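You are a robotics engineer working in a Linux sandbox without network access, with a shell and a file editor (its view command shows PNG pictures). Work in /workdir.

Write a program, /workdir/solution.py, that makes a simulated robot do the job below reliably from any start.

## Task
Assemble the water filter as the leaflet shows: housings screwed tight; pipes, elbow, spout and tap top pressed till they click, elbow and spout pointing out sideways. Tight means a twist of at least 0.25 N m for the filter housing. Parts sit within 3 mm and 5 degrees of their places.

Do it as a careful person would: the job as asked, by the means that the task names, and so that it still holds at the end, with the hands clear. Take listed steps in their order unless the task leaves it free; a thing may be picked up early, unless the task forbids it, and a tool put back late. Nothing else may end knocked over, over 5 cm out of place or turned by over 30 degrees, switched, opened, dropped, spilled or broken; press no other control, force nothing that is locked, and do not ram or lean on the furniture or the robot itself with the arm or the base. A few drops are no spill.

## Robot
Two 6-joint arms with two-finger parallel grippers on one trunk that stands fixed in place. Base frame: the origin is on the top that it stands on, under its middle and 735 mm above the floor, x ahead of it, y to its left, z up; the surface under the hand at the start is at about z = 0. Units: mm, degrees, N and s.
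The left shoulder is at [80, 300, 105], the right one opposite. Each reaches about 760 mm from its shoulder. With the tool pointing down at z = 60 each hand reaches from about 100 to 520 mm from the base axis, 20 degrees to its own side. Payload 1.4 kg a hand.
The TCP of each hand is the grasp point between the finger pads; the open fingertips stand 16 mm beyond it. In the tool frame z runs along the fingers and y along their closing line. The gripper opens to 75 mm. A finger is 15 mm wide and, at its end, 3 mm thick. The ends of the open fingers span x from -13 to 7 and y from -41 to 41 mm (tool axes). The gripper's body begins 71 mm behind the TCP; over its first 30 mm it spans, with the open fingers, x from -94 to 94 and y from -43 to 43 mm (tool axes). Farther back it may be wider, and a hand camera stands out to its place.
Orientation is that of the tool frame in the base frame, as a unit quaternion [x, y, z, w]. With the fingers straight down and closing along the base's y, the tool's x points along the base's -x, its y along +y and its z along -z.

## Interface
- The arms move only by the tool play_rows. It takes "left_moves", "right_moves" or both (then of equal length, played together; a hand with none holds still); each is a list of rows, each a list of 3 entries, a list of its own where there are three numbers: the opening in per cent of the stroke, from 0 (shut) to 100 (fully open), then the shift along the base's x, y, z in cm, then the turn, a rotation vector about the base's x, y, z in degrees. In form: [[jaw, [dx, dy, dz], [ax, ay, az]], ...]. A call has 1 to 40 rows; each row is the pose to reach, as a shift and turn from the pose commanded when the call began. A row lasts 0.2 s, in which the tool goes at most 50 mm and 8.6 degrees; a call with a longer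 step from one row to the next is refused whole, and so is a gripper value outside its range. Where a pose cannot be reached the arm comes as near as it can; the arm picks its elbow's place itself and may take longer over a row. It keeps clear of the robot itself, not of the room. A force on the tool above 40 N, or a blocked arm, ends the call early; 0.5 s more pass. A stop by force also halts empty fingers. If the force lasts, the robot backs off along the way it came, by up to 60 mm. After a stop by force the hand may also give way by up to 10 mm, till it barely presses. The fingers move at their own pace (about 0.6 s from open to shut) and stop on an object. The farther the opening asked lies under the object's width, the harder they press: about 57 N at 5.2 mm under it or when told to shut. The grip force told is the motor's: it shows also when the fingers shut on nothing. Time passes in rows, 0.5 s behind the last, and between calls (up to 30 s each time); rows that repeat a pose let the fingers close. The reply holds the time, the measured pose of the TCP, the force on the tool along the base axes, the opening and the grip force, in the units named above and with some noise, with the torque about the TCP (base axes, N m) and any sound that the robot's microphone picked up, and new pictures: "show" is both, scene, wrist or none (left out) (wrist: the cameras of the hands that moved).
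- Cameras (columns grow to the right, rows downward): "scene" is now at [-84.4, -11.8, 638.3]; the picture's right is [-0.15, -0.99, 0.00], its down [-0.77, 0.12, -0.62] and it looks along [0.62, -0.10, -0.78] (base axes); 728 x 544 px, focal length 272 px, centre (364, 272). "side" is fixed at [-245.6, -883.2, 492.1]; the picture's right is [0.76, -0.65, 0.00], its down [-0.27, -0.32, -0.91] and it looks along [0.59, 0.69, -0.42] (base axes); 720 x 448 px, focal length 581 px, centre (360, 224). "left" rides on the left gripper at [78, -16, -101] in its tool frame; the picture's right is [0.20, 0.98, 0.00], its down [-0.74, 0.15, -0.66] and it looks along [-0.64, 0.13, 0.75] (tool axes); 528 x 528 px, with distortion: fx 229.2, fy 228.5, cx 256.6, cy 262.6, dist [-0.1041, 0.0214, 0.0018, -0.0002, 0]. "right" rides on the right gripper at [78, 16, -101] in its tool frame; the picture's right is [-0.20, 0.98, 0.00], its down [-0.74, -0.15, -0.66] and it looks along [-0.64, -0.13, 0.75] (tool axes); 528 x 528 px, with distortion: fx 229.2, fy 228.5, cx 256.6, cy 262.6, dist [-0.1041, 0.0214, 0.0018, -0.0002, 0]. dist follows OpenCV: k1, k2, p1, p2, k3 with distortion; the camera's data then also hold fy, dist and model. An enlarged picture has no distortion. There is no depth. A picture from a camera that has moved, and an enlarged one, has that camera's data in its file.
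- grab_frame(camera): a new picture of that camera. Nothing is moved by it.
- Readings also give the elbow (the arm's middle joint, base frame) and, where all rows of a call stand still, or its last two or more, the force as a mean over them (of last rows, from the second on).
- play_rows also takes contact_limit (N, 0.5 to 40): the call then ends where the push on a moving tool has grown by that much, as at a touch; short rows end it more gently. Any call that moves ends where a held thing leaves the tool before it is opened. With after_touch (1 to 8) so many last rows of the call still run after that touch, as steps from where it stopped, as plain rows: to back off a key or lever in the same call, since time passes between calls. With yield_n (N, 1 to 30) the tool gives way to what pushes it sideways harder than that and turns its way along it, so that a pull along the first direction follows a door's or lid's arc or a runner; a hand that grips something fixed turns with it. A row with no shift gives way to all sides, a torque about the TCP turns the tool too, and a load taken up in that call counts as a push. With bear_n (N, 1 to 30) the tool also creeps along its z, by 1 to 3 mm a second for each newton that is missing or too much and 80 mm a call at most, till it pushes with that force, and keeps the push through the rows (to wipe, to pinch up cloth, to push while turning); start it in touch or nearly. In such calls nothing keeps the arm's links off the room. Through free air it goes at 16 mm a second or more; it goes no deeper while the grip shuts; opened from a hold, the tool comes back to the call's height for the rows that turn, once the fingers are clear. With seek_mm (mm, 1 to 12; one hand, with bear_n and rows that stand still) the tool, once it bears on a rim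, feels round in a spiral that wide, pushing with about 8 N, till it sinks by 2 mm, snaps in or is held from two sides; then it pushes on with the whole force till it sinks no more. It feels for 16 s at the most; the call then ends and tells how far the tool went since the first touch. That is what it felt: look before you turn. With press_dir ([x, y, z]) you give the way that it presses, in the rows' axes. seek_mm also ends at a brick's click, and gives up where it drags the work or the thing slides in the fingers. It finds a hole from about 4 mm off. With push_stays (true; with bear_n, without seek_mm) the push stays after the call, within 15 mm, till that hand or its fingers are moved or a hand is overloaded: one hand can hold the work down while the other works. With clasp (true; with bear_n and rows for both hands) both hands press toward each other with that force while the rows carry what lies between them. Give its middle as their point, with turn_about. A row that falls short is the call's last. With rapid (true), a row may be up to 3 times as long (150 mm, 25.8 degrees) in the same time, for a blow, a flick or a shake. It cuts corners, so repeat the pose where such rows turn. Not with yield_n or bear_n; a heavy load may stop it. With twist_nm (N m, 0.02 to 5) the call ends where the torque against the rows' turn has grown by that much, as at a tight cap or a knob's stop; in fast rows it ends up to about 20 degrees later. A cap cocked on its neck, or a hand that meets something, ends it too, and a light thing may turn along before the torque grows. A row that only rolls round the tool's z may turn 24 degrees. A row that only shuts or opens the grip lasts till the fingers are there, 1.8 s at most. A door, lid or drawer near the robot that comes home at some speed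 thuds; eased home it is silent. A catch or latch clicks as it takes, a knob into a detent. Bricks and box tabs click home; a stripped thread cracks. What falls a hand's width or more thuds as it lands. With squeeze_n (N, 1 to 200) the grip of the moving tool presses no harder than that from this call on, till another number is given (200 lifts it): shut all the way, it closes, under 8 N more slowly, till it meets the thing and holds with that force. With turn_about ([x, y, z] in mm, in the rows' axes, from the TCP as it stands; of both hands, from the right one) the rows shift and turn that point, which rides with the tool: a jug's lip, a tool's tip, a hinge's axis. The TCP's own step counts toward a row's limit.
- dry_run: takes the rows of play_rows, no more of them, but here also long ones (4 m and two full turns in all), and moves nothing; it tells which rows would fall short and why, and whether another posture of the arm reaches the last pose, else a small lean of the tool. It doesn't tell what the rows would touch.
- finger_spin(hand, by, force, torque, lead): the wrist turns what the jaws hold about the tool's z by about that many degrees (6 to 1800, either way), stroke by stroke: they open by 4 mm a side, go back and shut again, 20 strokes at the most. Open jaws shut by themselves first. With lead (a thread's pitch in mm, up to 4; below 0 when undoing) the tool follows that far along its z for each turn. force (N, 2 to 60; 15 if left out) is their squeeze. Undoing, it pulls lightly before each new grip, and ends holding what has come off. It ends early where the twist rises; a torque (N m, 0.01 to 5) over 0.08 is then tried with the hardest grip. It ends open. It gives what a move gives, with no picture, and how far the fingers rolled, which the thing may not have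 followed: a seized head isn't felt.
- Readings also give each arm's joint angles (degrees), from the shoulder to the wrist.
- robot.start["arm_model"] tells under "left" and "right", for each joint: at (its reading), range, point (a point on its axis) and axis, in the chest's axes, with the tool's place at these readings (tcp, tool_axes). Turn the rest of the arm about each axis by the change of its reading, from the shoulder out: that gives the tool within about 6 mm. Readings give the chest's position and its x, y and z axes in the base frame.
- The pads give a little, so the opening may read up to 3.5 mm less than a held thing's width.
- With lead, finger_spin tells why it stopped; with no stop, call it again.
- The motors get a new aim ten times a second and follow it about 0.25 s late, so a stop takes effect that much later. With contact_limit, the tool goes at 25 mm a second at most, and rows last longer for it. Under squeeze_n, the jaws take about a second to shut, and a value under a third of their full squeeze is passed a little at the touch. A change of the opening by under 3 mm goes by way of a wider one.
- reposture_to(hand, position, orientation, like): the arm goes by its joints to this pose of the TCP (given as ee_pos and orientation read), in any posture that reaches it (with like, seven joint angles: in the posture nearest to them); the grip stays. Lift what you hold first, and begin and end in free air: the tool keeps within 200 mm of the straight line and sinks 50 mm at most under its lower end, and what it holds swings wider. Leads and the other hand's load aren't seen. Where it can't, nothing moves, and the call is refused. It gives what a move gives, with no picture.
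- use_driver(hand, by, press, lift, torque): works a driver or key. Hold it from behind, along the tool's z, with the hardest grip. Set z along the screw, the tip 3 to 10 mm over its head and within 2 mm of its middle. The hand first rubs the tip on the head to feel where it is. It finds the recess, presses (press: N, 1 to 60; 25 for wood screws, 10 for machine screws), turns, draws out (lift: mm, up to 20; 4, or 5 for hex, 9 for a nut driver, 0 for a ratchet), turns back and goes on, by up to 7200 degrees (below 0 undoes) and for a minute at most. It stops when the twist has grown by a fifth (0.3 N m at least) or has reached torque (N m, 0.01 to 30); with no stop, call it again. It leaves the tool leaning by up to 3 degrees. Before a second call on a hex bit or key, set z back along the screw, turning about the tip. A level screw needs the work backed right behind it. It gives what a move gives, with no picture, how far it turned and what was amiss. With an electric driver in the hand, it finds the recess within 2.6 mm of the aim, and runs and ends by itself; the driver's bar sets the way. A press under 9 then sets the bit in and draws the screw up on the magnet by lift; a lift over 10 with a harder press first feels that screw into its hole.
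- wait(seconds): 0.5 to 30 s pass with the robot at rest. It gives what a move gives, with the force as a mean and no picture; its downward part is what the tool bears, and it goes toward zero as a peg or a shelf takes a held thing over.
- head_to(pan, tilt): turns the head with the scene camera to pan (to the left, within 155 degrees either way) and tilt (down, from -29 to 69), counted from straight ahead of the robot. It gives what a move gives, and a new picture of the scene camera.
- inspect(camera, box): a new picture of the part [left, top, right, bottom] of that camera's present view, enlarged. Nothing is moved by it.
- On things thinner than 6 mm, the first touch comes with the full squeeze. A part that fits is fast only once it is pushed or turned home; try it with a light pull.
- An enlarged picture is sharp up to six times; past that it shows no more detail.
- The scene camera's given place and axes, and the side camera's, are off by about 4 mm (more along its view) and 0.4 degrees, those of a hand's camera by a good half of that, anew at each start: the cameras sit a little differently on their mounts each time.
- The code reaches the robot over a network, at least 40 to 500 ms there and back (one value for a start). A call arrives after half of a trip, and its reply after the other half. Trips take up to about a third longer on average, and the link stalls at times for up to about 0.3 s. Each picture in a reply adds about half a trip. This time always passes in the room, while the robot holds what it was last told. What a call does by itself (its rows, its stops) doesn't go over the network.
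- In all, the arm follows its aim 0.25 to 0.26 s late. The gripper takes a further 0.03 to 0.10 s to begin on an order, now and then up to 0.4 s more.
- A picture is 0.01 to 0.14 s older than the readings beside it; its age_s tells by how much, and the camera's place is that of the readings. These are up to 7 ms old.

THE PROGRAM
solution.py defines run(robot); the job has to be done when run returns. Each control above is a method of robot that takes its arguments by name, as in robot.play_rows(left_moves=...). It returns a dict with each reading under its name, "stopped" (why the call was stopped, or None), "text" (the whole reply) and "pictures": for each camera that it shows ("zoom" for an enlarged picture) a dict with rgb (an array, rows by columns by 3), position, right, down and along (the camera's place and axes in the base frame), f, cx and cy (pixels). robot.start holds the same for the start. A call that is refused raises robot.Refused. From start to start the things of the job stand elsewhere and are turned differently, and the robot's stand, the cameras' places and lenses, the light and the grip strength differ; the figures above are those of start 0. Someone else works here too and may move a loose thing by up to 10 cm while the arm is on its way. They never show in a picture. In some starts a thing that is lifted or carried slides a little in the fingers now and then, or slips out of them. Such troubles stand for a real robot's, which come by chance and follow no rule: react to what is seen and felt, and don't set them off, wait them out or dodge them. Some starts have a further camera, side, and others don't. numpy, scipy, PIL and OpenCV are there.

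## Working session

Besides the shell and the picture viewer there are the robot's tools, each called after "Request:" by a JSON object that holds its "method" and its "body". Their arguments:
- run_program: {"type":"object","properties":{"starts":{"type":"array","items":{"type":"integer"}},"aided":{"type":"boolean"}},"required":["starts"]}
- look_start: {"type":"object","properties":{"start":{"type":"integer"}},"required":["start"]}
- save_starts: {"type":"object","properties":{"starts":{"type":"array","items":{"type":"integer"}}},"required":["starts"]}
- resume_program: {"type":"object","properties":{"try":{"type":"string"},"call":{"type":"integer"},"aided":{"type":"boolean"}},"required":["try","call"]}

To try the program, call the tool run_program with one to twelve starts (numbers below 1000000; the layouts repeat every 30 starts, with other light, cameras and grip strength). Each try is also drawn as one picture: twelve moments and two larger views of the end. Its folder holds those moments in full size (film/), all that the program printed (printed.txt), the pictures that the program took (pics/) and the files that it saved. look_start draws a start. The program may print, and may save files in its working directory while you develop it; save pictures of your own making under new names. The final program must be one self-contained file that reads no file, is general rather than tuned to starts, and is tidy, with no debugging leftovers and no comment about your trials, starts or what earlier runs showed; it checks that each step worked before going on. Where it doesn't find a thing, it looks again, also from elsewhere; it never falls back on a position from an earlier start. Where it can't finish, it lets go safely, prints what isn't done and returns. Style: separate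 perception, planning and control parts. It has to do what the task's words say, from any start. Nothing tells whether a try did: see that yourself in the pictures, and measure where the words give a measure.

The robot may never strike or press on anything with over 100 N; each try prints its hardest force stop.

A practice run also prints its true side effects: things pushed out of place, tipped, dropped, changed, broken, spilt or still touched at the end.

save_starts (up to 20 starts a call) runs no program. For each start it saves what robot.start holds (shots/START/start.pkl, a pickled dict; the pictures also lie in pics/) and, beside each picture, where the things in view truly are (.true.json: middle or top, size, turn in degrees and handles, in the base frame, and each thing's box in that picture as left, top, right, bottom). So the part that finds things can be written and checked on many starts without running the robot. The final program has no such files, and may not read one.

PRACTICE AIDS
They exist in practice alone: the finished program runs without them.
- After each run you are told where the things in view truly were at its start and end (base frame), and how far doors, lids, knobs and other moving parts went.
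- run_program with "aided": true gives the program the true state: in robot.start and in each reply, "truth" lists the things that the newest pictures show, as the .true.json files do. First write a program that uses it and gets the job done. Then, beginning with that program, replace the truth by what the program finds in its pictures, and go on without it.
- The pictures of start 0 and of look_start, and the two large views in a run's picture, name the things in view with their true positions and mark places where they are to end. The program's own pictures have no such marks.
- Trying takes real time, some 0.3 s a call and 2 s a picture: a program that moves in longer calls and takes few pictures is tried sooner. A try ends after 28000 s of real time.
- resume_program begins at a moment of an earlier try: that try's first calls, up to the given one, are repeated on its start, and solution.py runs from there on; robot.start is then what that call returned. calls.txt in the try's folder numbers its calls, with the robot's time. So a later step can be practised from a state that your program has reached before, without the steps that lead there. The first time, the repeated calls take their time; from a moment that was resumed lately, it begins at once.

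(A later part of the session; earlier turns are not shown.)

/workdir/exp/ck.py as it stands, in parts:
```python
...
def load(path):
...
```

```bash
cd /workdir; for s in 30 31 33 37 40 42 43 44 45 66 69 87; do echo "== $s"; grep -h "TROUBLE\|FAILED\|LOST\|MOVED\|TURNED\|base by head\|Traceback\|TEXT" runs/023_start$s/log.txt | grep -v "base by head 0$" | cut -c1-150; done
```

```text
== 30
   TEXT 216 (left hand out of reach, approached as far as the arm can: row 9 (row 9: the arm would meet the robot's body; short by 3.0 mm and 0.0 degr
 TROUBLE the left arm fell short of a pose [call 217 t 499 cpu 55 mem 335]
   base by head 1.49
   TEXT 331 (stopped in row 3 (right hand): the torque grew by the amount asked; the commanded pose is now the measured one)
   TEXT 423 (stopped in row 4 (right hand): the torque grew by the amount asked; the commanded pose is now the measured one)
   TEXT 520 (stopped in row 4 (right hand): the torque grew by the amount asked; the commanded pose is now the measured one)
   TEXT 546 (heard: snap)
   TEXT 576 (heard: snap)
   TEXT 632 (heard: snap)
  TURNED elbow 0.68 0.84 0.73 0.07 #172
   TEXT 710 (heard: snap)
  TURNED spout 0.55 1.00 0.60 -0.43 #199
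   TEXT 730 (heard: snap)
== 31
   TEXT 291 (stopped in row 4 (left hand): the torque grew by the amount asked; the commanded pose is now the measured one)
   TEXT 381 (stopped in row 3 (left hand): the torque grew by the amount asked; the commanded pose is now the measured one)
   TEXT 474 (stopped in row 4 (left hand): the torque grew by the amount asked; the commanded pose is now the measured one)
   TEXT 485 (left hand out of reach, approached as far as the arm can: row 40 (row 40: the arm would meet the robot's body; short by 2.0 mm and 3.0 de
 TROUBLE the left arm fell short of a pose [call 486 t 991 cpu 68 mem 323]
   base by head 2.50
   TEXT 547 (right hand out of reach, approached as far as the arm can: row 3 (row 3: the arm would meet the other arm; short by 13.0 mm and 2.0 degre
 TROUBLE the right arm fell short of a pose [call 548 t 1130 cpu 100 mem 323]
   base by head 3.39
   TEXT 576 (heard: snap)
   TEXT 579 (right hand out of reach, approached as far as the arm can: row 2 (row 2: the arm would meet the other arm; short by 5.0 mm and 0.0 degree
 TROUBLE the right arm fell short of a pose [call 580 t 1174 cpu 103 mem 323]
   base by head 2.89
 TROUBLE the fingers did not close on the part [call 606 t 1225 cpu 111 mem 323]
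   base by head 2.91
   TEXT 667 (heard: snap)
   TEXT 668 (heard: pop)
 TROUBLE the link pipe has come loose again [call 670 t 1349 cpu 134 mem 470]
   base by head 2.84
   TEXT 700 (heard: snap)
   TEXT 750 (heard: snap)
  TURNED elbow 0.71 0.86 0.30 -3.96 #224
  TURNED elbow 0.55 0.96 -0.67 -2.30 #225
   TEXT 787 (right hand out of reach, approached as far as the arm can: row 9 (row 9: the arm would meet the robot's body; short by 3.0 mm and 0.0 deg
 TROUBLE the right arm fell short of a pose [call 788 t 1607 cpu 168 mem 470]
   base by head 2.57
   TEXT 812 (right hand out of reach, approached as far as the arm can: row 30 (row 30: the arm would meet the robot's body; short by 3.0 mm and 1.0 d
 TROUBLE the right arm fell short of a pose [call 813 t 1660 cpu 177 mem 470]
   base by head 2.54
   TEXT 827 (right hand out of reach, approached as far as the arm can: row 30 (row 30: the arm would meet the robot's body; short by 4.0 mm and 1.0 d
 TROUBLE the right arm fell short of a pose [call 828 t 1679 cpu 180 mem 470]
   base by head 2.54
   TEXT 842 (right hand out of reach, approached as far as the arm can: row 30 (row 30: the arm would meet the robot's body; short by 4.0 mm and 1.0 d
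 TROUBLE the right arm fell short of a pose [call 843 t 1695 cpu 182 mem 470]
   base by head 2.55
   TEXT 912 (heard: snap)
  TURNED spout 0.55 0.98 0.92 1.53 #292
   TEXT 933 (heard: snap)
== 33
 TROUBLE the fingers met something on their way [call 197 t 555 cpu 65 mem 329]
   base by head 2.93
   TEXT 377 (stopped in row 3 (right hand): the torque grew by the amount asked; the commanded pose is now the measured one)
   TEXT 470 (stopped in row 4 (right hand): the torque grew by the amount asked; the commanded pose is now the measured one)
   TEXT 565 (stopped in row 4 (right hand): the torque grew by the amount asked; the commanded pose is now the measured one)
   TEXT 590 (heard: snap)
   TEXT 638 (heard: snap)
   base by head 1.73
 TROUBLE the fingers met something on their way [call 735 t 1937 cpu 160 mem 329]
   base by head 1.74
 TROUBLE the fingers did not close on the part [call 761 t 1992 cpu 172 mem 329]
   base by head 1.81
   base by head 1.91
FAILED 14
   TEXT 915 (heard: snap)
   TEXT 917 (left hand out of reach, approached as far as the arm can: row 1 (row 1: the arm can't take that pose from this posture; short by 0.0 mm a
 TROUBLE the left arm fell short of a pose [call 918 t 2416 cpu 211 mem 471]
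   base by head 1.86
  TURNED spout 0.43 1.00 0.33 1.01 #288
   TEXT 949 (heard: snap)
== 37
   TEXT 346 (stopped in row 4 (left hand): the torque grew by the amount asked; the commanded pose is now the measured one)
   TEXT 429 (stopped in row 4 (left hand): the torque grew by the amount asked; the commanded pose is now the measured one)
   TEXT 520 (stopped in row 5 (left hand): the torque grew by the amount asked; the commanded pose is now the measured one)
   TEXT 551 (heard: snap)
   TEXT 571 (heard: snap)
 TROUBLE the elbow is not where it was [call 579 t 1349 cpu 100 mem 320]
   base by head 2.02
   TEXT 608 (right hand out of reach, approached as far as the arm can: row 1 (row 1: the arm would meet the robot's body; short by 7.0 mm and 1.0 deg
 TROUBLE the right arm fell short of a pose [call 609 t 1402 cpu 106 mem 320]
   base by head 2.93
   TEXT 634 (right hand out of reach, approached as far as the arm can: row 2 (row 2: the arm would meet the robot's body; short by 9.0 mm and 2.0 deg
 TROUBLE the right arm fell short of a pose [call 635 t 1434 cpu 108 mem 320]
   base by head 2.93
 TROUBLE the elbow has moved in the fingers [call 670 t 1507 cpu 119 mem 320]
   base by head 2.23
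   TEXT 735 (left hand out of reach, approached as far as the arm can: row 9 (row 9: the arm would meet the other arm; short by 17.0 mm and 2.0 degree
 TROUBLE the left arm fell short of a pose [call 736 t 1621 cpu 127 mem 320]
   TEXT 740 (right hand out of reach, approached as far as the arm can: row 1 (row 1: the arm would meet the other arm; short by 8.0 mm and 0.0 degree
 TROUBLE the right arm fell short of a pose [call 741 t 1625 cpu 127 mem 320]
   TEXT 749 (left hand out of reach, approached as far as the arm can: row 17 (row 17: the arm would meet the other arm; short by 9.0 mm and 1.0 degre
 TROUBLE the left arm fell short of a pose [call 750 t 1639 cpu 128 mem 320]
   TEXT 754 (right hand out of reach, approached as far as the arm can: row 1 (row 1: the arm would meet the other arm; short by 4.0 mm and 0.0 degree
 TROUBLE the right arm fell short of a pose [call 755 t 1643 cpu 128 mem 320]
 TROUBLE the fingers did not close on the part [call 842 t 1825 cpu 148 mem 320]
   base by head 4.07
   TEXT 881 (heard: snap)
  TURNED elbow 0.60 0.98 0.31 0.55 #289
   TEXT 943 (heard: snap)
  TURNED spout 0.59 1.00 -0.03 0.69 #308
   TEXT 966 (heard: snap)
== 40
   TEXT 316 (stopped in row 5 (left hand): the torque grew by the amount asked; the commanded pose is now the measured one)
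   TEXT 399 (stopped in row 3 (left hand): the torque grew by the amount asked; the commanded pose is now the measured one)
   TEXT 494 (stopped in row 3 (left hand): the torque grew by the amount asked; the commanded pose is now the measured one)
   TEXT 535 (heard: snap)
   TEXT 576 (heard: snap)
 TROUBLE the link pipe does not come to stand over its place [call 583 t 1177 cpu 82 mem 323]
   base by head 4.80
   TEXT 646 (heard: snap)
  TURNED elbow 0.69 0.86 0.33 -1.51 #176
 TROUBLE the trim ring is not where it was [call 656 t 1327 cpu 102 mem 323]
   base by head 3.13
   TEXT 742 (heard: snap)
  TURNED spout 0.61 0.98 1.22 0.05 #207
   TEXT 774 (heard: snap)
== 42
   TEXT 72 (right hand out of reach, approached as far as the arm can: row 14 (row 14: the arm would meet the robot's body; short by 5.0 mm and 1.0 de
 TROUBLE the right arm fell short of a pose [call 73 t 212 cpu 37 mem 314]
   TEXT 379 (stopped in row 4 (left hand): the torque grew by the amount asked; the commanded pose is now the measured one)
   TEXT 479 (stopped in row 3 (right hand): the torque grew by the amount asked; the commanded pose is now the measured one)
   TEXT 576 (stopped in row 4 (right hand): the torque grew by the amount asked; the commanded pose is now the measured one)
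   TEXT 605 (heard: snap)
   TEXT 639 (heard: snap)
   base by head 2.73
 TROUBLE the fingers did not close on the part [call 736 t 1590 cpu 120 mem 314]
   base by head 2.68
 TROUBLE the fingers met something on their way [call 760 t 1633 cpu 129 mem 314]
   base by head 2.71
 TROUBLE the fingers did not close on the part [call 793 t 1699 cpu 144 mem 314]
   base by head 2.74
 TROUBLE the elbow does not go in [call 908 t 1895 cpu 177 mem 314]
   base by head 2.67
FAILED 14
   TEXT 985 (right hand out of reach, approached as far as the arm can: row 7 (row 7: joint 6 at its end (1 is at the shoulder); short by 3.0 mm and 0
 TROUBLE the right arm fell short of a pose [call 986 t 2036 cpu 196 mem 486]
   base by head 3.50
   TEXT 1025 (right hand out of reach, approached as far as the arm can: row 1 (row 1: joint 6 at its end (1 is at the shoulder); short by 4.0 mm and 
 TROUBLE the right arm fell short of a pose [call 1026 t 2091 cpu 201 mem 486]
   base by head 3.46
   TEXT 1108 (heard: snap)
  TURNED spout 0.53 0.97 0.84 0.36 #336
   TEXT 1129 (heard: snap)
== 43
   TEXT 339 (stopped in row 4 (left hand): the torque grew by the amount asked; the commanded pose is now the measured one)
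   TEXT 435 (stopped in row 3 (left hand): the torque grew by the amount asked; the commanded pose is now the measured one)
   TEXT 532 (stopped in row 4 (right hand): the torque grew by the amount asked; the commanded pose is now the measured one)
   TEXT 568 (heard: snap)
   TEXT 596 (heard: snap)
   TEXT 629 (heard: snap)
  TURNED elbow 0.67 0.87 0.77 -1.34 #164
   TEXT 694 (heard: snap)
  TURNED spout 0.53 0.98 0.78 1.77 #184
   TEXT 716 (heard: snap)
== 44
   TEXT 298 (stopped in row 3 (right hand): the torque grew by the amount asked; the commanded pose is now the measured one)
   TEXT 394 (stopped in row 4 (right hand): the torque grew by the amount asked; the commanded pose is now the measured one)
   TEXT 487 (stopped in row 5 (right hand): the torque grew by the amount asked; the commanded pose is now the measured one)
   TEXT 511 (heard: snap)
   TEXT 531 (heard: snap)
   TEXT 534 (heard: pop)
 TROUBLE the link pipe has come loose again [call 534 t 1105 cpu 68 mem 320]
   base by head 2.14
   TEXT 553 (heard: snap)
   TEXT 554 (heard: pop)
   TEXT 563 (heard: snap)
   TEXT 594 (heard: snap)
  TURNED elbow 0.68 0.87 0.42 0.20 #162
   TEXT 661 (heard: snap)
  TURNED spout 0.50 0.97 0.83 2.01 #180
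   TEXT 712 (heard: snap)
== 45
   TEXT 342 (stopped in row 4 (left hand): the torque grew by the amount asked; the commanded pose is now the measured one)
   TEXT 351 (stopped in row 4 (left hand): the torque grew by the amount asked; the commanded pose is now the measured one)
   TEXT 360 (stopped in row 4 (left hand): the torque grew by the amount asked; the commanded pose is now the measured one)
   TEXT 370 (stopped in row 4 (left hand): the torque grew by the amount asked; the commanded pose is now the measured one)
   TEXT 379 (stopped in row 4 (left hand): the torque grew by the amount asked; the commanded pose is now the measured one)
   TEXT 389 (stopped in row 5 (left hand): the torque grew by the amount asked; the commanded pose is now the measured one)
   TEXT 398 (stopped in row 4 (left hand): the torque grew by the amount asked; the commanded pose is now the measured one)
   TEXT 407 (stopped in row 4 (left hand): the torque grew by the amount asked; the commanded pose is now the measured one)
   TEXT 416 (stopped in row 5 (left hand): the torque grew by the amount asked; the commanded pose is now the measured one)
   TEXT 425 (stopped in row 4 (left hand): the torque grew by the amount asked; the commanded pose is now the measured one)
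   TEXT 434 (stopped in row 4 (left hand): the torque grew by the amount asked; the commanded pose is now the measured one)
   TEXT 443 (stopped in row 4 (left hand): the torque grew by the amount asked; the commanded pose is now the measured one)
   TEXT 452 (stopped in row 5 (left hand): the torque grew by the amount asked; the commanded pose is now the measured one)
   TEXT 461 (stopped in row 4 (left hand): the torque grew by the amount asked; the commanded pose is now the measured one)
   TEXT 471 (stopped in row 4 (left hand): the torque grew by the amount asked; the commanded pose is now the measured one)
   TEXT 484 (stopped in row 4 (left hand): the torque grew by the amount asked; the commanded pose is now the measured one)
   TEXT 493 (stopped in row 4 (left hand): the torque grew by the amount asked; the commanded pose is now the measured one)
   TEXT 502 (stopped in row 4 (left hand): the torque grew by the amount asked; the commanded pose is now the measured one)
   TEXT 511 (stopped in row 4 (left hand): the torque grew by the amount asked; the commanded pose is now the measured one)
   TEXT 520 (stopped in row 4 (left hand): the torque grew by the amount asked; the commanded pose is now the measured one)
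   TEXT 529 (stopped in row 5 (left hand): the torque grew by the amount asked; the commanded pose is now the measured one)
   TEXT 538 (stopped in row 5 (left hand): the torque grew by the amount asked; the commanded pose is now the measured one)
   TEXT 547 (stopped in row 5 (left hand): the torque grew by the amount asked; the commanded pose is now the measured one)
   TEXT 556 (stopped in row 4 (left hand): the torque grew by the amount asked; the commanded pose is now the measured one)
   TEXT 565 (stopped in row 4 (left hand): the torque grew by the amount asked; the commanded pose is now the measured one)
   TEXT 574 (stopped in row 4 (left hand): the torque grew by the amount asked; the commanded pose is now the measured one)
   TEXT 583 (stopped in row 4 (left hand): the torque grew by the amount asked; the commanded pose is now the measured one)
   TEXT 592 (stopped in row 4 (left hand): the torque grew by the amount asked; the commanded pose is now the measured one)
   TEXT 601 (stopped in row 4 (left hand): the torque grew by the amount asked; the commanded pose is now the measured one)
   TEXT 611 (stopped in row 5 (left hand): the torque grew by the amount asked; the commanded pose is now the measured one)
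   TEXT 620 (stopped in row 4 (left hand): the torque grew by the amount asked; the commanded pose is now the measured one)
   TEXT 629 (stopped in row 4 (left hand): the torque grew by the amount asked; the commanded pose is now the measured one)
   TEXT 638 (stopped in row 4 (left hand): the torque grew by the amount asked; the commanded pose is now the measured one)
   TEXT 648 (stopped in row 5 (left hand): the torque grew by the amount asked; the commanded pose is now the measured one)
   TEXT 657 (stopped in row 5 (left hand): the torque grew by the amount asked; the commanded pose is now the measured one)
   TEXT 666 (stopped in row 4 (left hand): the torque grew by the amount asked; the commanded pose is now the measured one)
   TEXT 675 (stopped in row 4 (left hand): the torque grew by the amount asked; the commanded pose is now the measured one)
   TEXT 684 (stopped in row 4 (left hand): the torque grew by the amount asked; the commanded pose is now the measured one)
   TEXT 694 (stopped in row 3 (left hand): the torque grew by the amount asked; the commanded pose is now the measured one)
   TEXT 703 (stopped in row 5 (left hand): the torque grew by the amount asked; the commanded pose is now the measured one)
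   TEXT 837 (stopped in row 3 (left hand): the torque grew by the amount asked; the commanded pose is now the measured one)
   TEXT 950 (stopped in row 3 (left hand): the torque grew by the amount asked; the commanded pose is now the measured one)
   TEXT 978 (heard: snap)
   TEXT 999 (heard: snap)
   TEXT 1060 (heard: snap)
   TEXT 1062 (left hand out of reach, approached as far as the arm can: row 1 (row 1: the arm can't take that pose from this posture; short by 0.0 mm 
 TROUBLE the left arm fell short of a pose [call 1063 t 1860 cpu 97 mem 324]
   base by head 4.63
  TURNED elbow 0.68 0.90 0.27 -2.96 #187
   TEXT 1125 (heard: snap)
  TURNED spout 0.56 0.97 0.91 0.44 #204
 TROUBLE the tap top has moved in the fingers [call 1159 t 2031 cpu 112 mem 479]
 TROUBLE there is no free way back for the right arm [call 1162 t 2035 cpu 113 mem 479]
   TEXT 1189 (heard: snap)
== 66
   TEXT 239 (left hand out of reach, approached as far as the arm can: row 6 (row 6: the arm would meet the robot's body; short by 5.0 mm and 0.0 degr
 TROUBLE the left arm fell short of a pose [call 240 t 516 cpu 64 mem 324]
   base by head 2.55
   TEXT 258 (left hand out of reach, approached as far as the arm can: row 6 (row 6: the arm would meet the robot's body; short by 4.0 mm and 0.0 degr
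 TROUBLE the left arm fell short of a pose [call 259 t 546 cpu 67 mem 324]
   base by head 2.47
   TEXT 276 (left hand out of reach, approached as far as the arm can: row 4 (row 4: the arm would meet the robot's body; short by 10.0 mm and 2.0 deg
 TROUBLE the left arm fell short of a pose [call 277 t 565 cpu 70 mem 324]
   base by head 2.45
   TEXT 291 (left hand out of reach, approached as far as the arm can: row 35 (row 35: the arm would meet the robot's body; short by 6.0 mm and 2.0 de
 TROUBLE the left arm fell short of a pose [call 292 t 583 cpu 72 mem 324]
   base by head 2.42
   TEXT 308 (left hand out of reach, approached as far as the arm can: row 6 (row 6: the arm would meet the robot's body; short by 6.0 mm and 0.0 degr
 TROUBLE the left arm fell short of a pose [call 309 t 601 cpu 75 mem 324]
   base by head 2.41
   TEXT 327 (left hand out of reach, approached as far as the arm can: row 1 (row 1: the arm would meet the robot's body; short by 3.0 mm and 1.0 degr
 TROUBLE the left arm fell short of a pose [call 328 t 621 cpu 79 mem 324]
   base by head 2.39
   TEXT 342 (left hand out of reach, approached as far as the arm can: row 35 (row 35: the arm would meet the robot's body; short by 8.0 mm and 3.0 de
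 TROUBLE the left arm fell short of a pose [call 343 t 639 cpu 81 mem 324]
   base by head 2.42
   TEXT 357 (left hand out of reach, approached as far as the arm can: row 17 (row 17: the arm would meet the robot's body; short by 6.0 mm and 1.0 de
 TROUBLE the left arm fell short of a pose [call 358 t 655 cpu 83 mem 324]
   base by head 2.43
   TEXT 375 (left hand out of reach, approached as far as the arm can: row 5 (row 5: the arm would meet the robot's body; short by 3.0 mm and 0.0 degr
 TROUBLE the left arm fell short of a pose [call 376 t 673 cpu 86 mem 324]
   base by head 2.41
   TEXT 390 (left hand out of reach, approached as far as the arm can: row 35 (row 35: the arm would meet the robot's body; short by 7.0 mm and 2.0 de
 TROUBLE the left arm fell short of a pose [call 391 t 691 cpu 89 mem 324]
   base by head 2.42
   TEXT 407 (left hand out of reach, approached as far as the arm can: row 6 (row 6: the arm would meet the robot's body; short by 6.0 mm and 0.0 degr
 TROUBLE the left arm fell short of a pose [call 408 t 711 cpu 93 mem 324]
   base by head 2.38
   TEXT 422 (left hand out of reach, approached as far as the arm can: row 16 (row 16: the arm would meet the robot's body; short by 7.0 mm and 2.0 de
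 TROUBLE the left arm fell short of a pose [call 423 t 728 cpu 95 mem 324]
   base by head 2.36
   TEXT 437 (left hand out of reach, approached as far as the arm can: row 35 (row 35: the arm would meet the robot's body; short by 8.0 mm and 3.0 de
 TROUBLE the left arm fell short of a pose [call 438 t 748 cpu 98 mem 324]
   base by head 2.40
   TEXT 452 (left hand out of reach, approached as far as the arm can: row 17 (row 17: the arm would meet the robot's body; short by 5.0 mm and 1.0 de
 TROUBLE the left arm fell short of a pose [call 453 t 763 cpu 100 mem 324]
   base by head 2.37
FAILED 8
   TEXT 552 (stopped in row 4 (right hand): the torque grew by the amount asked; the commanded pose is now the measured one)
   TEXT 663 (stopped in row 4 (right hand): the torque grew by the amount asked; the commanded pose is now the measured one)
   TEXT 770 (stopped in row 4 (right hand): the torque grew by the amount asked; the commanded pose is now the measured one)
   TEXT 798 (heard: snap)
   TEXT 818 (heard: snap)
   TEXT 856 (heard: snap)
   TEXT 857 (heard: pop)
   TEXT 858 (heard: snap)
  TURNED elbow 0.70 0.86 0.72 0.20 #285
   TEXT 899 (heard: snap)
  TURNED spout 0.48 1.00 0.39 0.41 #300
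   TEXT 920 (heard: snap)
== 69
   TEXT 144 (left hand out of reach, approached as far as the arm can: row 4 (row 4: the arm would meet the robot's body; short by 21.0 mm and 4.0 deg
 TROUBLE the left arm fell short of a pose [call 145 t 342 cpu 40 mem 320]
   base by head 2.00
   TEXT 300 (stopped in row 4 (left hand): the torque grew by the amount asked; the commanded pose is now the measured one)
  MOVED base 0.27 0.59 [-17.4 -2.98 -0.30] [0.57 0.12 -2.41]
   TEXT 383 (stopped in row 4 (left hand): the torque grew by the amount asked; the commanded pose is now the measured one)
  MOVED base 0.34 0.60 [3.88 -2.26 -0.65] [-0.16 0.12 -2.44]
   TEXT 502 (heard: snap)
   TEXT 523 (heard: snap)
   TEXT 580 (heard: snap)
  TURNED elbow 0.54 0.98 -0.39 0.83 #175
   TEXT 638 (heard: snap)
  TURNED spout 0.52 1.00 0.80 2.06 #194
   TEXT 663 (heard: snap)
== 87
   TEXT 79 (right hand out of reach, approached as far as the arm can: row 13 (row 13: the arm would meet the robot's body; short by 4.0 mm and 1.0 de
 TROUBLE the right arm fell short of a pose [call 80 t 202 cpu 38 mem 326]
   base by head 1.77
   TEXT 359 (stopped in row 3 (left hand): the torque grew by the amount asked; the commanded pose is now the measured one)
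   TEXT 451 (stopped in row 4 (left hand): the torque grew by the amount asked; the commanded pose is now the measured one)
   TEXT 545 (stopped in row 5 (left hand): the torque grew by the amount asked; the commanded pose is now the measured one)
   TEXT 570 (heard: snap)
   TEXT 590 (heard: snap)
   TEXT 674 (heard: snap)
  TURNED elbow 0.69 0.92 0.01 -2.62 #193
  MOVED base 0.44 0.65 [0.12 5.39 -2.79] [1.30 0.19 -0.57]
   TEXT 729 (heard: snap)
  TURNED spout 0.58 1.00 0.56 -1.89 #221
  MOVED base 0.22 0.60 [-1.61 -5.62 3.30] [-1.92 1.03 1.87]
   TEXT 766 (heard: snap)
```

```bash
cd /workdir && awk '/^STEP 8/,/^STEP 9/' runs/023_start66/log.txt | grep -v "tiles\|^survey\|base by" | head -50 | cut -c1-230; sed -n 238,241p runs/023_start66/calls.txt | cut -c1-300; ls runs/023_start66 runs/023_start66/ck | head -50 | tr '\n' ' '
```

```text
STEP 8 top guide [call 233 t 503 cpu 62 mem 324]
  leg left 5.47 final tilt 15 > 16 w 32.00 at [137.2 361.0 12.0] [call 233 t 503 cpu 62 mem 324]
   look prior 0.65 70.54 ((0.65 71.69) (0.65 70.20))
   sight 0.70 chi 0 [-0.03 0.14 0.47] [-0.14 -0.19 0.01] #101
   examined top guide (1.19) moved [0.46 -1.34 -0.20] 0.70
  leg left 5.87 final tilt 30 > 31 w 32.00 at [137.7 359.7 11.8] [call 235 t 510 cpu 63 mem 324]
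   look prior 0.63 64.71 ((0.66 68.26) (0.66 68.26))
   sight 0.66 chi 0 [0.12 0.03 0.38] [-0.00 0.15 0.46] #102
   examined top guide (1.15) moved [0.88 -0.25 -0.01] 0.30
   TEXT 239 (left hand out of reach, approached as far as the arm can: row 6 (row 6: the arm would meet the robot's body; short by 5.0 mm and 0.0 degrees))
 TROUBLE the left arm fell short of a pose [call 240 t 516 cpu 64 mem 324]
  leg left 6.68 final tilt 15 > 16 w 32.00 at [138.6 359.5 11.8] [call 253 t 525 cpu 65 mem 324]
   look prior 0.75 92.10 ((0.76 94.30) (0.75 92.94))
   sight 0.77 chi 0 [0.02 0.10 0.39] [0.16 0.05 -0.67] #111
   examined top guide (1.37) moved [-0.27 2.32 0.05] 0.12
  leg left 12.53 final tilt 23 > 23 w 32.00 at [138.3 361.8 11.9] [call 255 t 535 cpu 66 mem 324]
   look prior 0.72 83.10 ((0.71 80.77) (0.43 22.52))
   sight 0.68 chi 0 [-0.02 -0.02 0.05] [-0.35 0.08 -0.01] #112
   examined top guide (1.31) moved [-0.17 -2.30 0.25] 0.44
   TEXT 258 (left hand out of reach, approached as far as the arm can: row 6 (row 6: the arm would meet the robot's body; short by 4.0 mm and 0.0 degrees))
 TROUBLE the left arm fell short of a pose [call 259 t 546 cpu 67 mem 324]
  leg left 12.09 stop tilt 8 > 8 w 32.00 at [138.2 359.5 12.1] [call 272 t 552 cpu 69 mem 324]
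   look prior 0.74 89.35 ((0.75 90.40) (0.45 31.47))
   sight 0.70 chi 0 [-0.02 0.00 0.11] [0.10 0.17 -1.98] #121
   examined top guide (1.35) moved [-0.12 2.02 -0.07] 0.44
   glide [2.83 0.35 -1.92] dq [0.30 0.15 0.24 0.87 0.33 0.35]
   TEXT 276 (left hand out of reach, approached as far as the arm can: row 4 (row 4: the arm would meet the robot's body; short by 10.0 mm and 2.0 degrees))
 TROUBLE the left arm fell short of a pose [call 277 t 565 cpu 70 mem 324]
  leg left 13.31 stop tilt 15 > 15 w 32.00 at [138.0 361.5 12.0] [call 290 t 572 cpu 72 mem 324]
   TEXT 291 (left hand out of reach, approached as far as the arm can: row 35 (row 35: the arm would meet the robot's body; short by 6.0 mm and 2.0 degrees))
 TROUBLE the left arm fell short of a pose [call 292 t 583 cpu 72 mem 324]
  leg left 15.13 final tilt 23 > 23 w 32.00 at [138.0 361.5 12.0] [call 305 t 591 cpu 74 mem 324]
   look prior 0.71 79.77 ((0.69 75.15) (0.45 25.26))
   sight 0.67 chi 0 [0.00 -0.02 0.04] [-0.40 0.07 -0.02] #138
   examined top guide (1.29) moved [0.12 -2.03 0.09] 0.50
   TEXT 308 (left hand out of reach, approached as far as the arm can: row 6 (row 6: the arm would meet the robot's body; short by 6.0 mm and 0.0 degrees))
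 TROUBLE the left arm fell short of a pose [call 309 t 601 cpu 75 mem 324]
  leg left 17.09 stop tilt 8 > 8 w 32.00 at [138.2 359.5 12.1] [call 323 t 608 cpu 77 mem 324]
   look prior 0.72 84.40 ((0.72 85.67) (0.72 85.24))
   sight 0.70 chi 0 [-0.02 0.02 0.09] [0.15 0.12 -0.57] #147
   examined top guide (1.30) moved [-0.06 1.78 -0.25] 0.53
   glide [1.47 0.11 1.42] dq [0.05 0.01 -0.34 -0.23 0.23 0.30]
   TEXT 327 (left hand out of reach, approached as far as the arm can: row 1 (row 1: the arm would meet the robot's body; short by 3.0 mm and 1.0 degrees))
 TROUBLE the left arm fell short of a pose [call 328 t 621 cpu 79 mem 324]
  leg left 18.43 stop tilt 15 > 15 w 32.00 at [138.1 361.2 11.9] [call 341 t 628 cpu 81 mem 324]
   TEXT 342 (left hand out of reach, approached as far as the arm can: row 35 (row 35: the arm would meet the robot's body; short by 8.0 mm and 3.0 degrees))
 TROUBLE the left arm fell short of a pose [call 343 t 639 cpu 81 mem 324]
  leg left 20.15 final tilt 23 > 23 w 32.00 at [138.1 361.2 11.9] [call 356 t 647 cpu 83 mem 324]
   TEXT 357 (left hand out of reach, approached as far as the arm can: row 17 (row 17: the arm would meet the robot's body; short by 6.0 mm and 1.0 degrees))
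 TROUBLE the left arm fell short of a pose [call 358 t 655 cpu 83 mem 324]
238 513.6 s play_rows
239 515.4 s play_rows
240 516.2 s reposture_to
241 517.0 s reposture_to
runs/023_start66: calls.txt ck dbg film film.png log.txt pics printed.txt solution.py  runs/023_start66/ck: 120.pkl 138.pkl 156.pkl 176.pkl 195.pkl 214.pkl 233.pkl 466.pkl 562.pkl 62.pkl 673.pkl 781.pkl 801.pkl 81.pkl 821.pkl 862.pkl 881.pkl 905.pkl 
```

```bash
cd /workdir && cat src/s70_arm.py src/devlog.py && sed -n 1,72p src/s65_paths.py
```

```text
from s65_paths import *  #DEV
from devlog import log, show, now, checkpoint, restore, Tap  #DEV

# ======================================================================================
# CONTROL, ONE ARM: rows for the robot, with the joints' friction and sag allowed for.
# ======================================================================================

JOINT_STIFFNESS = np.array([80.0, 80.0, 80.0, 10.0, 10.0, 10.0])
FRICTION_BAND = np.array([0.35, 0.62, 0.75, 0.5, 0.5, 0.42]) * DEG


class Trouble(Exception):
    """A step did not go as planned."""


class Stopped(Trouble):
    """The robot ended a move early."""


def row_load(a, b):
    """The share of a row's longest step that lies between two tool poses."""
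    step = difference(a, b)
    return max(norm(step[:3]) / 47.0, norm(step[3:]) / (8.1 * DEG))


class Arm:
    """q is what the joints read, aim what their motors were last told; both follow the robot's replies.
    payload: the weight of what the hand holds."""

    def __init__(self, robot, hand, calibration):
        self.robot, self.hand, self.calibration = robot, hand, calibration
        self.opening, self.heard, self.payload = FULL_OPENING, [], 0.0
        self.note(robot.start)
        self.aim, self.signs, self.in_step = self.q, np.ones(6), True
        self.forget_play()

    def forget_play(self):
        """For each joint, the aim leads the reading by sag + sign * band; both are learnt on the way."""
        self.play_model = np.c_[np.zeros(6), FRICTION_BAND]
        self.play_spread = np.tile(np.diag([0.3 * DEG, 0.15 * DEG]) ** 2, (6, 1, 1))
        self.learnt_at = self.q

    def note(self, reply):
        self.q = solve_joints(self.hand, pose_from_reading(reply, self.hand))[0]
        self.lead_per_newton = self.strain(np.r_[EZ, 0, 0, 0], apply(forward(self.hand, self.q), 20.0 * EZ), self.q)
        self.width, self.time = reply[self.hand + "_width"], reply["time"]
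        self.heard += re.findall(r"[a-z]+", str(reply.get("heard", "")))
        self.reply = reply  #DEV

    @property
    def posture(self):
        return self.q, (self.aim - self.q) / DEG

    @property
    def tool(self):
        return self.calibration.tool(self.hand, self.posture)

    @property
    def camera_frame(self):
        return self.tool @ self.calibration.mount(self.hand)

    @property
    def eye(self):
        return apply(self.tool, CAMERA_AT[self.hand])

    def clicked(self):
        """Whether a catch has been heard to take, and not to come undone since."""
        return [sound for sound in self.heard if sound in ("snap", "click", "pop")][-1:] in (["snap"], ["click"])

    def kinematics(self):
        return self.calibration.kinematics(self.hand)

    def lead(self, signs):
        return self.play_model[:, 0] + signs * self.play_model[:, 1] + self.payload * self.lead_per_newton

    def joints_for(self, tool, signs=0.0):
        return self.calibration.joints_for(self.hand, tool, self.lead(signs) / DEG)

    def synchronise(self, q=None):
        """Makes the commanded pose known again by commanding it outright, or else does so after the next move."""
        self.aim = self.q if q is None else q
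        T = forward(self.hand, self.aim)
        try:
            self.note(self.robot.reposture_to(hand=self.hand, position=T[:3, 3].tolist(),
                                              orientation=Rotation.from_matrix(T[:3, :3]).as_quat().tolist()))
            self.in_step = True
        except self.robot.Refused:
            self.in_step = False

    def play(self, aims, opening=None, **options):
        """Plays joint aims as rows, with further rows put in where a step is too long.
        The fingers open at once, but narrow only in the last rows."""
        before, rows = self.opening, [self.aim]
        self.opening = before if opening is None else float(np.clip(opening, 0.0, FULL_OPENING))
        for aim in np.clip(aims, JOINT_LOW - 1.3 * DEG, JOINT_HIGH + 1.3 * DEG):
            count = math.ceil(row_load(forward(self.hand, rows[-1]), forward(self.hand, aim)) * 1.02) or 1
            rows += list(np.linspace(rows[-1], aim, count + 1)[1:])
        rows = rows[1:]
        while rows:
            steps = [difference(T, forward(self.hand, self.aim)) for T in forward(self.hand, np.array(rows[:40]))]
            steps = list(itertools.takewhile(lambda step: norm(step[3:]) < 160 * DEG, steps))
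            jaws = [max(self.opening, before * (len(rows) - k > 3)) * 100.0 / FULL_OPENING for k in range(len(steps))]
            moves = [[jaw, (step[:3] / 10).tolist(), (step[3:] / DEG).tolist()] for jaw, step in zip(jaws, steps)]
            reply = self.robot.play_rows(**{self.hand + "_moves": moves}, **options)
            self.note(reply)
            self.aim, rows = rows[len(steps) - 1], rows[len(steps):]
            if reply["stopped"]:
                self.synchronise()
                raise Stopped(f"the {self.hand} arm was stopped: {reply['stopped']}")
            if "out of reach" in reply["text"]:
                self.synchronise()
                raise Trouble(f"the {self.hand} arm fell short of a pose")

    def travel(self, waypoints, opening=None):
        """Straight moves of the joints through free air, eased at every corner."""
        corners = [self.aim] + [q for q, before in zip(waypoints, [self.q] + list(waypoints)) if np.abs(q - before).max() > 1e-4]
        if len(corners) < 2:
            return
        last = corners[-1] - (corners[-2] if len(corners) > 2 else self.q)
        self.signs = np.where(np.abs(last) > 0.3 * DEG, np.sign(last), self.signs)
        corners[-1] = corners[-1] + self.lead(self.signs * ramp(np.abs(last), 0.1 * DEG, 0.5 * DEG))
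        aims = []
        for a, b in zip(corners, corners[1:]):
            poses = forward(self.hand, np.linspace(a, b, 13))
            loads = np.cumsum([0.0] + [max(row_load(*pair), np.abs(b - a).max() / (144 * DEG), 1e-6) for pair in zip(poses, poses[1:])])
            count = math.ceil(loads[-1] + 1.3)
            speeds = np.minimum(1.0, np.minimum(0.5 + 0.5 * np.arange(count), 0.25 + 0.45 * np.arange(count)[::-1]))
            shares = np.interp(np.cumsum(speeds) / speeds.sum() * loads[-1], loads, np.linspace(0.0, 1.0, 13))
            aims += list(a + shares[:, None] * (b - a))
        self.play(aims, opening)
        if not self.in_step:
            self.synchronise(self.aim)

    def slide(self, goal, speed=60.0, opening=None):
        """Moves the tool on a straight line to a true pose."""
        start = self.tool
        count = max(2, math.ceil(row_load(start, goal) * 235.0 / speed))
        line = np.array([self.joints_for(between(start, goal, share)) for share in np.arange(count + 1) / count])
        travel = line[-1] - line[0]
        moving = np.abs(travel) > 0.25 * DEG
        self.signs = np.where(moving, np.sign(travel), self.signs)
        line = line[1:] + self.joints_for(goal, self.signs) - line[-1]
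        self.play(line + np.where(moving, self.lead(self.signs), self.aim - self.q), opening)

    def glide(self, goal, run_up, free=True):
        """Comes exactly to a true pose from the one that lies off it by the vector run_up. Every joint ends by
        moving one way, against its friction, whose lead is known. free: nothing is in the way, so that the
        error tells about the joints. Returns what is left of the error."""
        travel = self.joints_for(goal) - self.joints_for(lifted(goal, run_up))
        signs = np.where(np.abs(travel) > 0.15 * DEG, np.sign(travel), self.signs)
        end = self.joints_for(goal, signs)
        spare = signs * np.maximum(0.45 * DEG - signs * travel, 0.0)
        start = end - travel - spare
        behind = signs * (start - self.q) > -0.1 * DEG
        aims = [start + self.lead(np.where(behind, signs, -signs))] * (1 if behind.all() else 3)
        left = np.linspace(1.0, 0.0, 6 + int(norm(run_up) / 9))[1:, None]
        line = np.array([self.joints_for(lifted(goal, run_up * share ** 1.6), signs) for share in left[:, 0]])
        self.play(aims + list(line - spare * left ** 2.5 + self.lead(signs)))
        self.signs = signs
        miss = difference(self.tool, goal)
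        log("   glide", miss[:3], "dq", (self.q - end) * signs / DEG)  #DEV
        if free:
            self.learn_play()
        return miss

    def home_in(self, goal, run_up, free):
        """Glides to just short of a pose, which teaches it the joints' sag there, and then to the pose."""
        way = unit(run_up)
        self.glide(lifted(goal, 7.0 * way), run_up - 7.0 * way)
        return self.glide(goal, 10.0 * way, free)

    def learn_play(self):
        """Learns from where the joints have come to rest. If that is far off, the command itself has drifted."""
        self.play_spread[:, 0, 0] += (0.04 * DEG) ** 2 + (0.4 * DEG * min(norm(self.q - self.learnt_at), 1.0)) ** 2
        causes, surprise = np.c_[np.ones(6), self.signs], self.aim - self.q - self.lead(self.signs)
        pull = np.einsum("jab,jb->ja", self.play_spread, causes)
        variance = np.sum(pull * causes, 1) + (0.06 * DEG) ** 2
        self.play_model += pull * (surprise / variance)[:, None]
        self.play_spread -= pull[:, :, None] * pull[:, None] / variance[:, None, None]
        self.learnt_at = self.q
        if (np.abs(surprise) > 0.6 * DEG + 2.0 * np.sqrt(variance)).any() or np.abs(self.play_model[:, 0]).max() > 1.1 * DEG:
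            log("   drift", surprise / DEG, self.play_model[:, 0] / DEG)  #DEV
            self.synchronise()
            self.forget_play()

    def signs_along(self, travel):
        """Which way each joint's friction works during a motion of the joints; 0 for those that hardly move."""
        return np.clip(travel / (0.12 * np.abs(travel).max() + 1e-9), -1.0, 1.0)

    def strain(self, load, point, q):
        """The lead of the aims that makes the motors put a force and a torque on a point."""
        return joint_effects(self.hand, q, point).T @ (load * (1e-3, 1e-3, 1e-3, 1.0, 1.0, 1.0)) / JOINT_STIFFNESS

    def bear(self, load, point, step, rows=3):
        """Leans on the work with a force and a torque, and follows it by a small step if it gives way.
        Returns by how much the point shifted and turned."""
        before, travel = self.tool, np.linalg.solve(joint_effects(self.hand, self.q, point), step)
        aim = self.q + travel + self.lead(self.signs_along(travel)) + self.strain(load, point, self.q)
        self.play(np.linspace(self.aim, aim, rows + 1)[1:])
        return difference(self.tool @ inverse(before) @ pose(position=point), pose(position=point))

    def relax(self):
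        """Takes the push off the work."""
        calm = self.q + self.lead(0.0)
        self.play([(self.aim + calm) / 2, calm])

    def grip(self, opening, **options):
        self.play([self.aim] * 2, opening, **options)

    def follow(self, tools, **options):
        """Moves the tool through true poses, one a row, with the friction of each joint allowed for."""
        line = np.array([self.joints_for(tool) for tool in tools])
        signs = np.array([self.signs_along(step) for step in np.gradient(line, axis=0)])
        self.signs = np.where(np.abs(signs[-1]) > 0.5, np.sign(signs[-1]), self.signs)
        self.play([q + self.lead(s) for q, s in zip(line, signs)], **options)
import numpy as np, cv2, time, os, pickle, resource
from PIL import Image
_F=[None,0,None]
def fmt(a):
    if isinstance(a,np.ndarray): return '['+' '.join(f'{v:.2f}' if abs(v)<10 else f'{v:.1f}' for v in a.ravel())+']'
    if isinstance(a,(float,np.floating)): return f'{a:.2f}'
    if isinstance(a,(list,tuple)): return '('+' '.join(fmt(x) for x in a)+')'
    return str(a)
def log(*a):
    if _F[0] is None: _F[0]=open('log.txt','w')
    print(*[fmt(x) for x in a],file=_F[0],flush=True)
def show(name,view,outlines):
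    _F[1]+=1
    im=view.rgb.copy()
    for o in outlines:
        k=view.f[0]/o.view.f[0]
        for p,v in zip(o.pixels,o.support()):
            cv2.circle(im,tuple(np.round(((p+.5)*k-.5)*8).astype(int).tolist()),7,(0,255,0) if v>.4 else (255,0,255),-1,cv2.LINE_AA,3)
    cv2.putText(im,f'{_F[1]} {name}',(3,16),0,.55,(255,255,0),2)
    os.makedirs('dbg',exist_ok=True); Image.fromarray(im).save(f'dbg/{_F[1]:03d}.jpg',quality=85)
    return f'#{_F[1]}'
class Tap:
    def __init__(self,robot,calls=0):
        self._r=robot; self.calls=calls; self.start=robot.start; self.Refused=robot.Refused; self.time=0.; self.deadline=1e9; self.truth=None; _F[2]=self
    def __getattr__(self,name):
        f=getattr(self._r,name)
        def call(**kw):
            if self.time>self.deadline and name=='inspect': raise TimeoutError()
            self.calls+=1
            r=f(**kw); self.time=r.get('time',self.time); self.truth=r.get('truth')
            if name not in('inspect','grab_frame','head_to'):
                extra=[l[:230] for l in r['text'].split('\n') if l.strip() and not l.startswith(('left_','right_','chest','head ','time','left joints allow','right joints allow','stops so far'))]
                if extra: log('   TEXT',self.calls,extra)
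            return r
        return call
def now():
    t=_F[2]
    return f'[call {t.calls} t {t.time:.0f} cpu {time.process_time():.0f} mem {resource.getrusage(0).ru_maxrss//1024}]' if t else ''
def _named(g):
    out={}
    for k,v in g.items():
        if isinstance(v,type) and v.__module__==g['View'].__module__ or type(v).__name__ in('Kind','Shape','Block','Rods','Obstacles') or k=='PARKED': out[k]=v
    return out
def checkpoint(job,g):
    if _F[2] is None: return
    ids={id(v):k for k,v in _named(g).items()}; ids[id(_F[2])]='robot'
    class P(pickle.Pickler):
        def persistent_id(s,o): return ids.get(id(o),'none' if type(o) is dict and o is getattr(job.eyes.head,'_made',None) else None)
    os.makedirs('ck',exist_ok=True)
    with open(f'ck/{_F[2].calls}.pkl','wb') as f: P(f).dump(job)
def restore(path,g,robot):
    names=_named(g); names['robot']=robot; names['none']={}
    class U(pickle.Unpickler):
        def persistent_load(s,k): return names[k]
    return U(open(path,'rb')).load()
from s60_grasps import *  #DEV

# ======================================================================================
# PLANNING, PATHS: moves through free air, and postures from which the hand's camera sees well.
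# ======================================================================================

CRUISING_HEIGHT = 150.0


class Pathfinder:
    """Paths for one arm. load: points (tool frame) of what it carries."""

    def __init__(self, around, opening, load, random):
        self.around, self.arm, self.random = around, around.arm, random
        self.points = np.r_[hand_points(around.hand, opening), load]
        self.radii = np.r_[HAND[:, 3] + HAND[:, 5], np.ones(len(load))]

    def room(self, q):
        """For postures: the room round the arm, the hand and its load, and the height of their lowest point."""
        tools = self.arm.tool(q)
        points = apply(tools, self.points)
        gaps = np.minimum(self.around.all.gaps(points, self.radii).min(-1), self.around.arm_gaps(q))
        gaps = np.minimum(gaps, self.around.body.gaps(points[..., :len(HAND), :], HAND[:, 3] + SELF_MARGINS).min(-1))
        if len(self.points) > len(HAND):
            gaps = np.minimum(gaps, self.around.load_gaps(q, points[..., len(HAND):, :]))
        solved, margin = self.arm.solve(tools)
        steady = (margin > -1.5 * DEG) & (np.abs(solved - q).max(-1) < 1e-3)
        return np.where(steady, gaps, -NEVER), (points[..., 2] - self.radii).min(-1)

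    def edge_cost(self, a, b, least):
        """Seconds for a straight move of the joints, more where it passes close to things or sweeps low."""
        if not np.abs(a - b).max():
            return 0.0
        rough = apply(self.arm.tool(np.linspace(a, b, 5)), self.points[::9])
        length = norm(np.diff(rough, axis=0)).sum(0).max()
        q = np.linspace(a, b, 3 + int(length / 14))
        gaps, lowest = self.room(q)
        if gaps.min() < least:
            return NEVER
        sweep = norm(np.diff(self.arm.tool(q)[:, :2, 3], axis=0))
        low = ramp(lowest[1:], CRUISING_HEIGHT, CRUISING_HEIGHT - 60.0) @ sweep
        return 0.4 + max(length / 230.0, np.abs(a - b).max() / 0.7) + low / 90.0 + length / 12.0 * np.mean(ramp(gaps, 22.0, 0.0) ** 2)

    def escapes(self, q, least):
        """Postures over a given one, with the costs of the moves to them: raised by the shoulder, or else by a shift."""
        raised = q + np.array([(0, 0), (-6, 0), (-14, 0), (-24, 0), (-16, 10), (-34, 14)]) @ np.eye(6)[1:3] * DEG
        free = lambda postures: [(cost, p) for p in postures if (cost := self.edge_cost(q, p, least)) < NEVER]
        found = free(raised)
        if len(found) < 4:
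            shifts = np.r_[np.outer((35.0, 80.0, 130.0), EZ), 50.0 * circle(np.eye(3), 6) + 50.0 * EZ]
            found += free(self.arm.solve(lifted(self.arm.tool(q), shifts))[0])
        return found

    def path(self, start, goal):
        """Joint waypoints after the start, or None."""
        least = min(2.0, self.room(np.array([start, goal]))[0].min() - 1.0)
        direct = self.edge_cost(start, goal, least)
        if direct < 1.0 + max(np.abs(start - goal).max() / 0.6, norm(difference(*self.arm.tool(np.array([start, goal])))[:3]) / 180):
            return [goal]
        ups, downs = self.escapes(start, least), self.escapes(goal, least)
        best = (direct, [goal])
        for (up, a), (down, b) in sorted(itertools.product(ups, downs), key=lambda pair: pair[0][0] + pair[1][0]):
            if up + down + np.abs(a - b).max() / 0.7 < best[0]:
                best = min(best, (up + self.edge_cost(a, b, least) + down, [a, b, goal]), key=lambda entry: entry[0])
        for _ in range(60 if best[0] >= NEVER and ups and downs else 0):
            (up, a), (down, b) = (side[self.random.integers(len(side))] for side in (ups, downs))
            via = (a + b + PARKED * self.random.uniform(0, 1)) / 2 + self.random.normal(size=6) * 0.3
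            via = via.clip(JOINT_LOW + 0.1, JOINT_HIGH - 0.1)
            cost = up + down + self.edge_cost(a, via, least)
            if cost < best[0]:
                best = min(best, (cost + self.edge_cost(via, b, least), [a, via, b, goal]), key=lambda entry: entry[0])
        return best[1] if best[0] < NEVER else None
```

```bash
cd /workdir; grep -l "dry_run" exp/*.py; sed -n 112,150p src/s10_geometry.py; grep -h "would meet" runs/02[123]_*/log.txt | sed 's/.*would meet //; s/;.*//' | sort | uniq -c; python3 - <<'EOF'
import pickle
s=pickle.load(open('/workdir/shots/0/start.pkl','rb')); print(s.keys()); print({k:(v if k not in('left','right') else list(v)) for k,v in s['arm_model'].items()})
EOF
```

```text
exp/e2.py
exp/t3.py
exp/t4.py
    if norm(x) < 1e-6:
        x = np.cross(z, EY if abs(z[1]) < 0.9 else EX)
    x = unit(x)
    return np.stack([x, np.cross(z, x), z], 1)


# ======================================================================================
# KINEMATICS: joints are (yaw, shoulder, elbow, pitch, swing, roll) in radians.
# ======================================================================================

HANDS = ("left", "right")
ARM_FOOT = {"left": np.array([60.0, 300.0, 0.0]), "right": np.array([60.0, -300.0, 0.0])}
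LINKS = [(20.0, 0.0, 105.0), (0.0, 0.0, 264.0), (-60.0, 0.0, 245.0), (0.0, 0.0, 74.0), (0.0, 0.0, 0.0)]
WRIST_TO_TCP = np.array([44.0, 0.0, 166.3])
LINK_MASSES = [(1, (0, 0, 132), 1.3), (2, (-50, 0, 130), 1.0), (3, (0, 0, 50), 0.45), (4, (0, 0, 10), 0.4), (5, (0, 0, 80), 0.7)]
JOINT_AXES = (2, 1, 1, 1, 0, 2)
JOINT_LOW = np.array([-145.0, -88.0, 2.0, -88.0, -88.0, -118.0]) * DEG
JOINT_HIGH = np.array([145.0, 118.0, 175.0, 88.0, 88.0, 118.0]) * DEG


def other(hand):
    return "left" if hand == "right" else "right"


def link_frames(hand, q):
    """The frames behind each of the six joints, and the tool frame."""
    q = np.asarray(q, float)
    frames = [pose(position=ARM_FOOT[hand]) @ turn(2, q[..., 0])]
    for k in range(1, 6):
        frames.append(frames[-1] @ (pose(position=LINKS[k - 1]) @ turn(JOINT_AXES[k], q[..., k])))
    return frames + [frames[-1] @ pose(position=WRIST_TO_TCP)]


def forward(hand, q):
    return link_frames(hand, q)[-1]


def solve_joints(hand, T, offsets=0.0):
    """Joints for tool poses, and how far they stay from their limits (below 0: out of reach).
      6 the other arm
     37 the robot's body
dict_keys(['stopped', 'text', 'time', 'left_ee_pos', 'left_orientation', 'left_wrist_force', 'left_ft_torque', 'left_width', 'left_grip_force', 'left_joint angles', 'left_elbow', 'right_ee_pos', 'right_orientation', 'right_wrist_force', 'right_ft_torque', 'right_width', 'right_grip_force', 'right_joint angles', 'right_elbow', 'chest position', 'chest axes', 'head pan, tilt', 'pictures', 'arm_model'])
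{'left': ['at', 'range', 'point', 'axis', 'slides', 'tcp', 'tool_axes'], 'right': ['at', 'range', 'point', 'axis', 'slides', 'tcp', 'tool_axes']}
```

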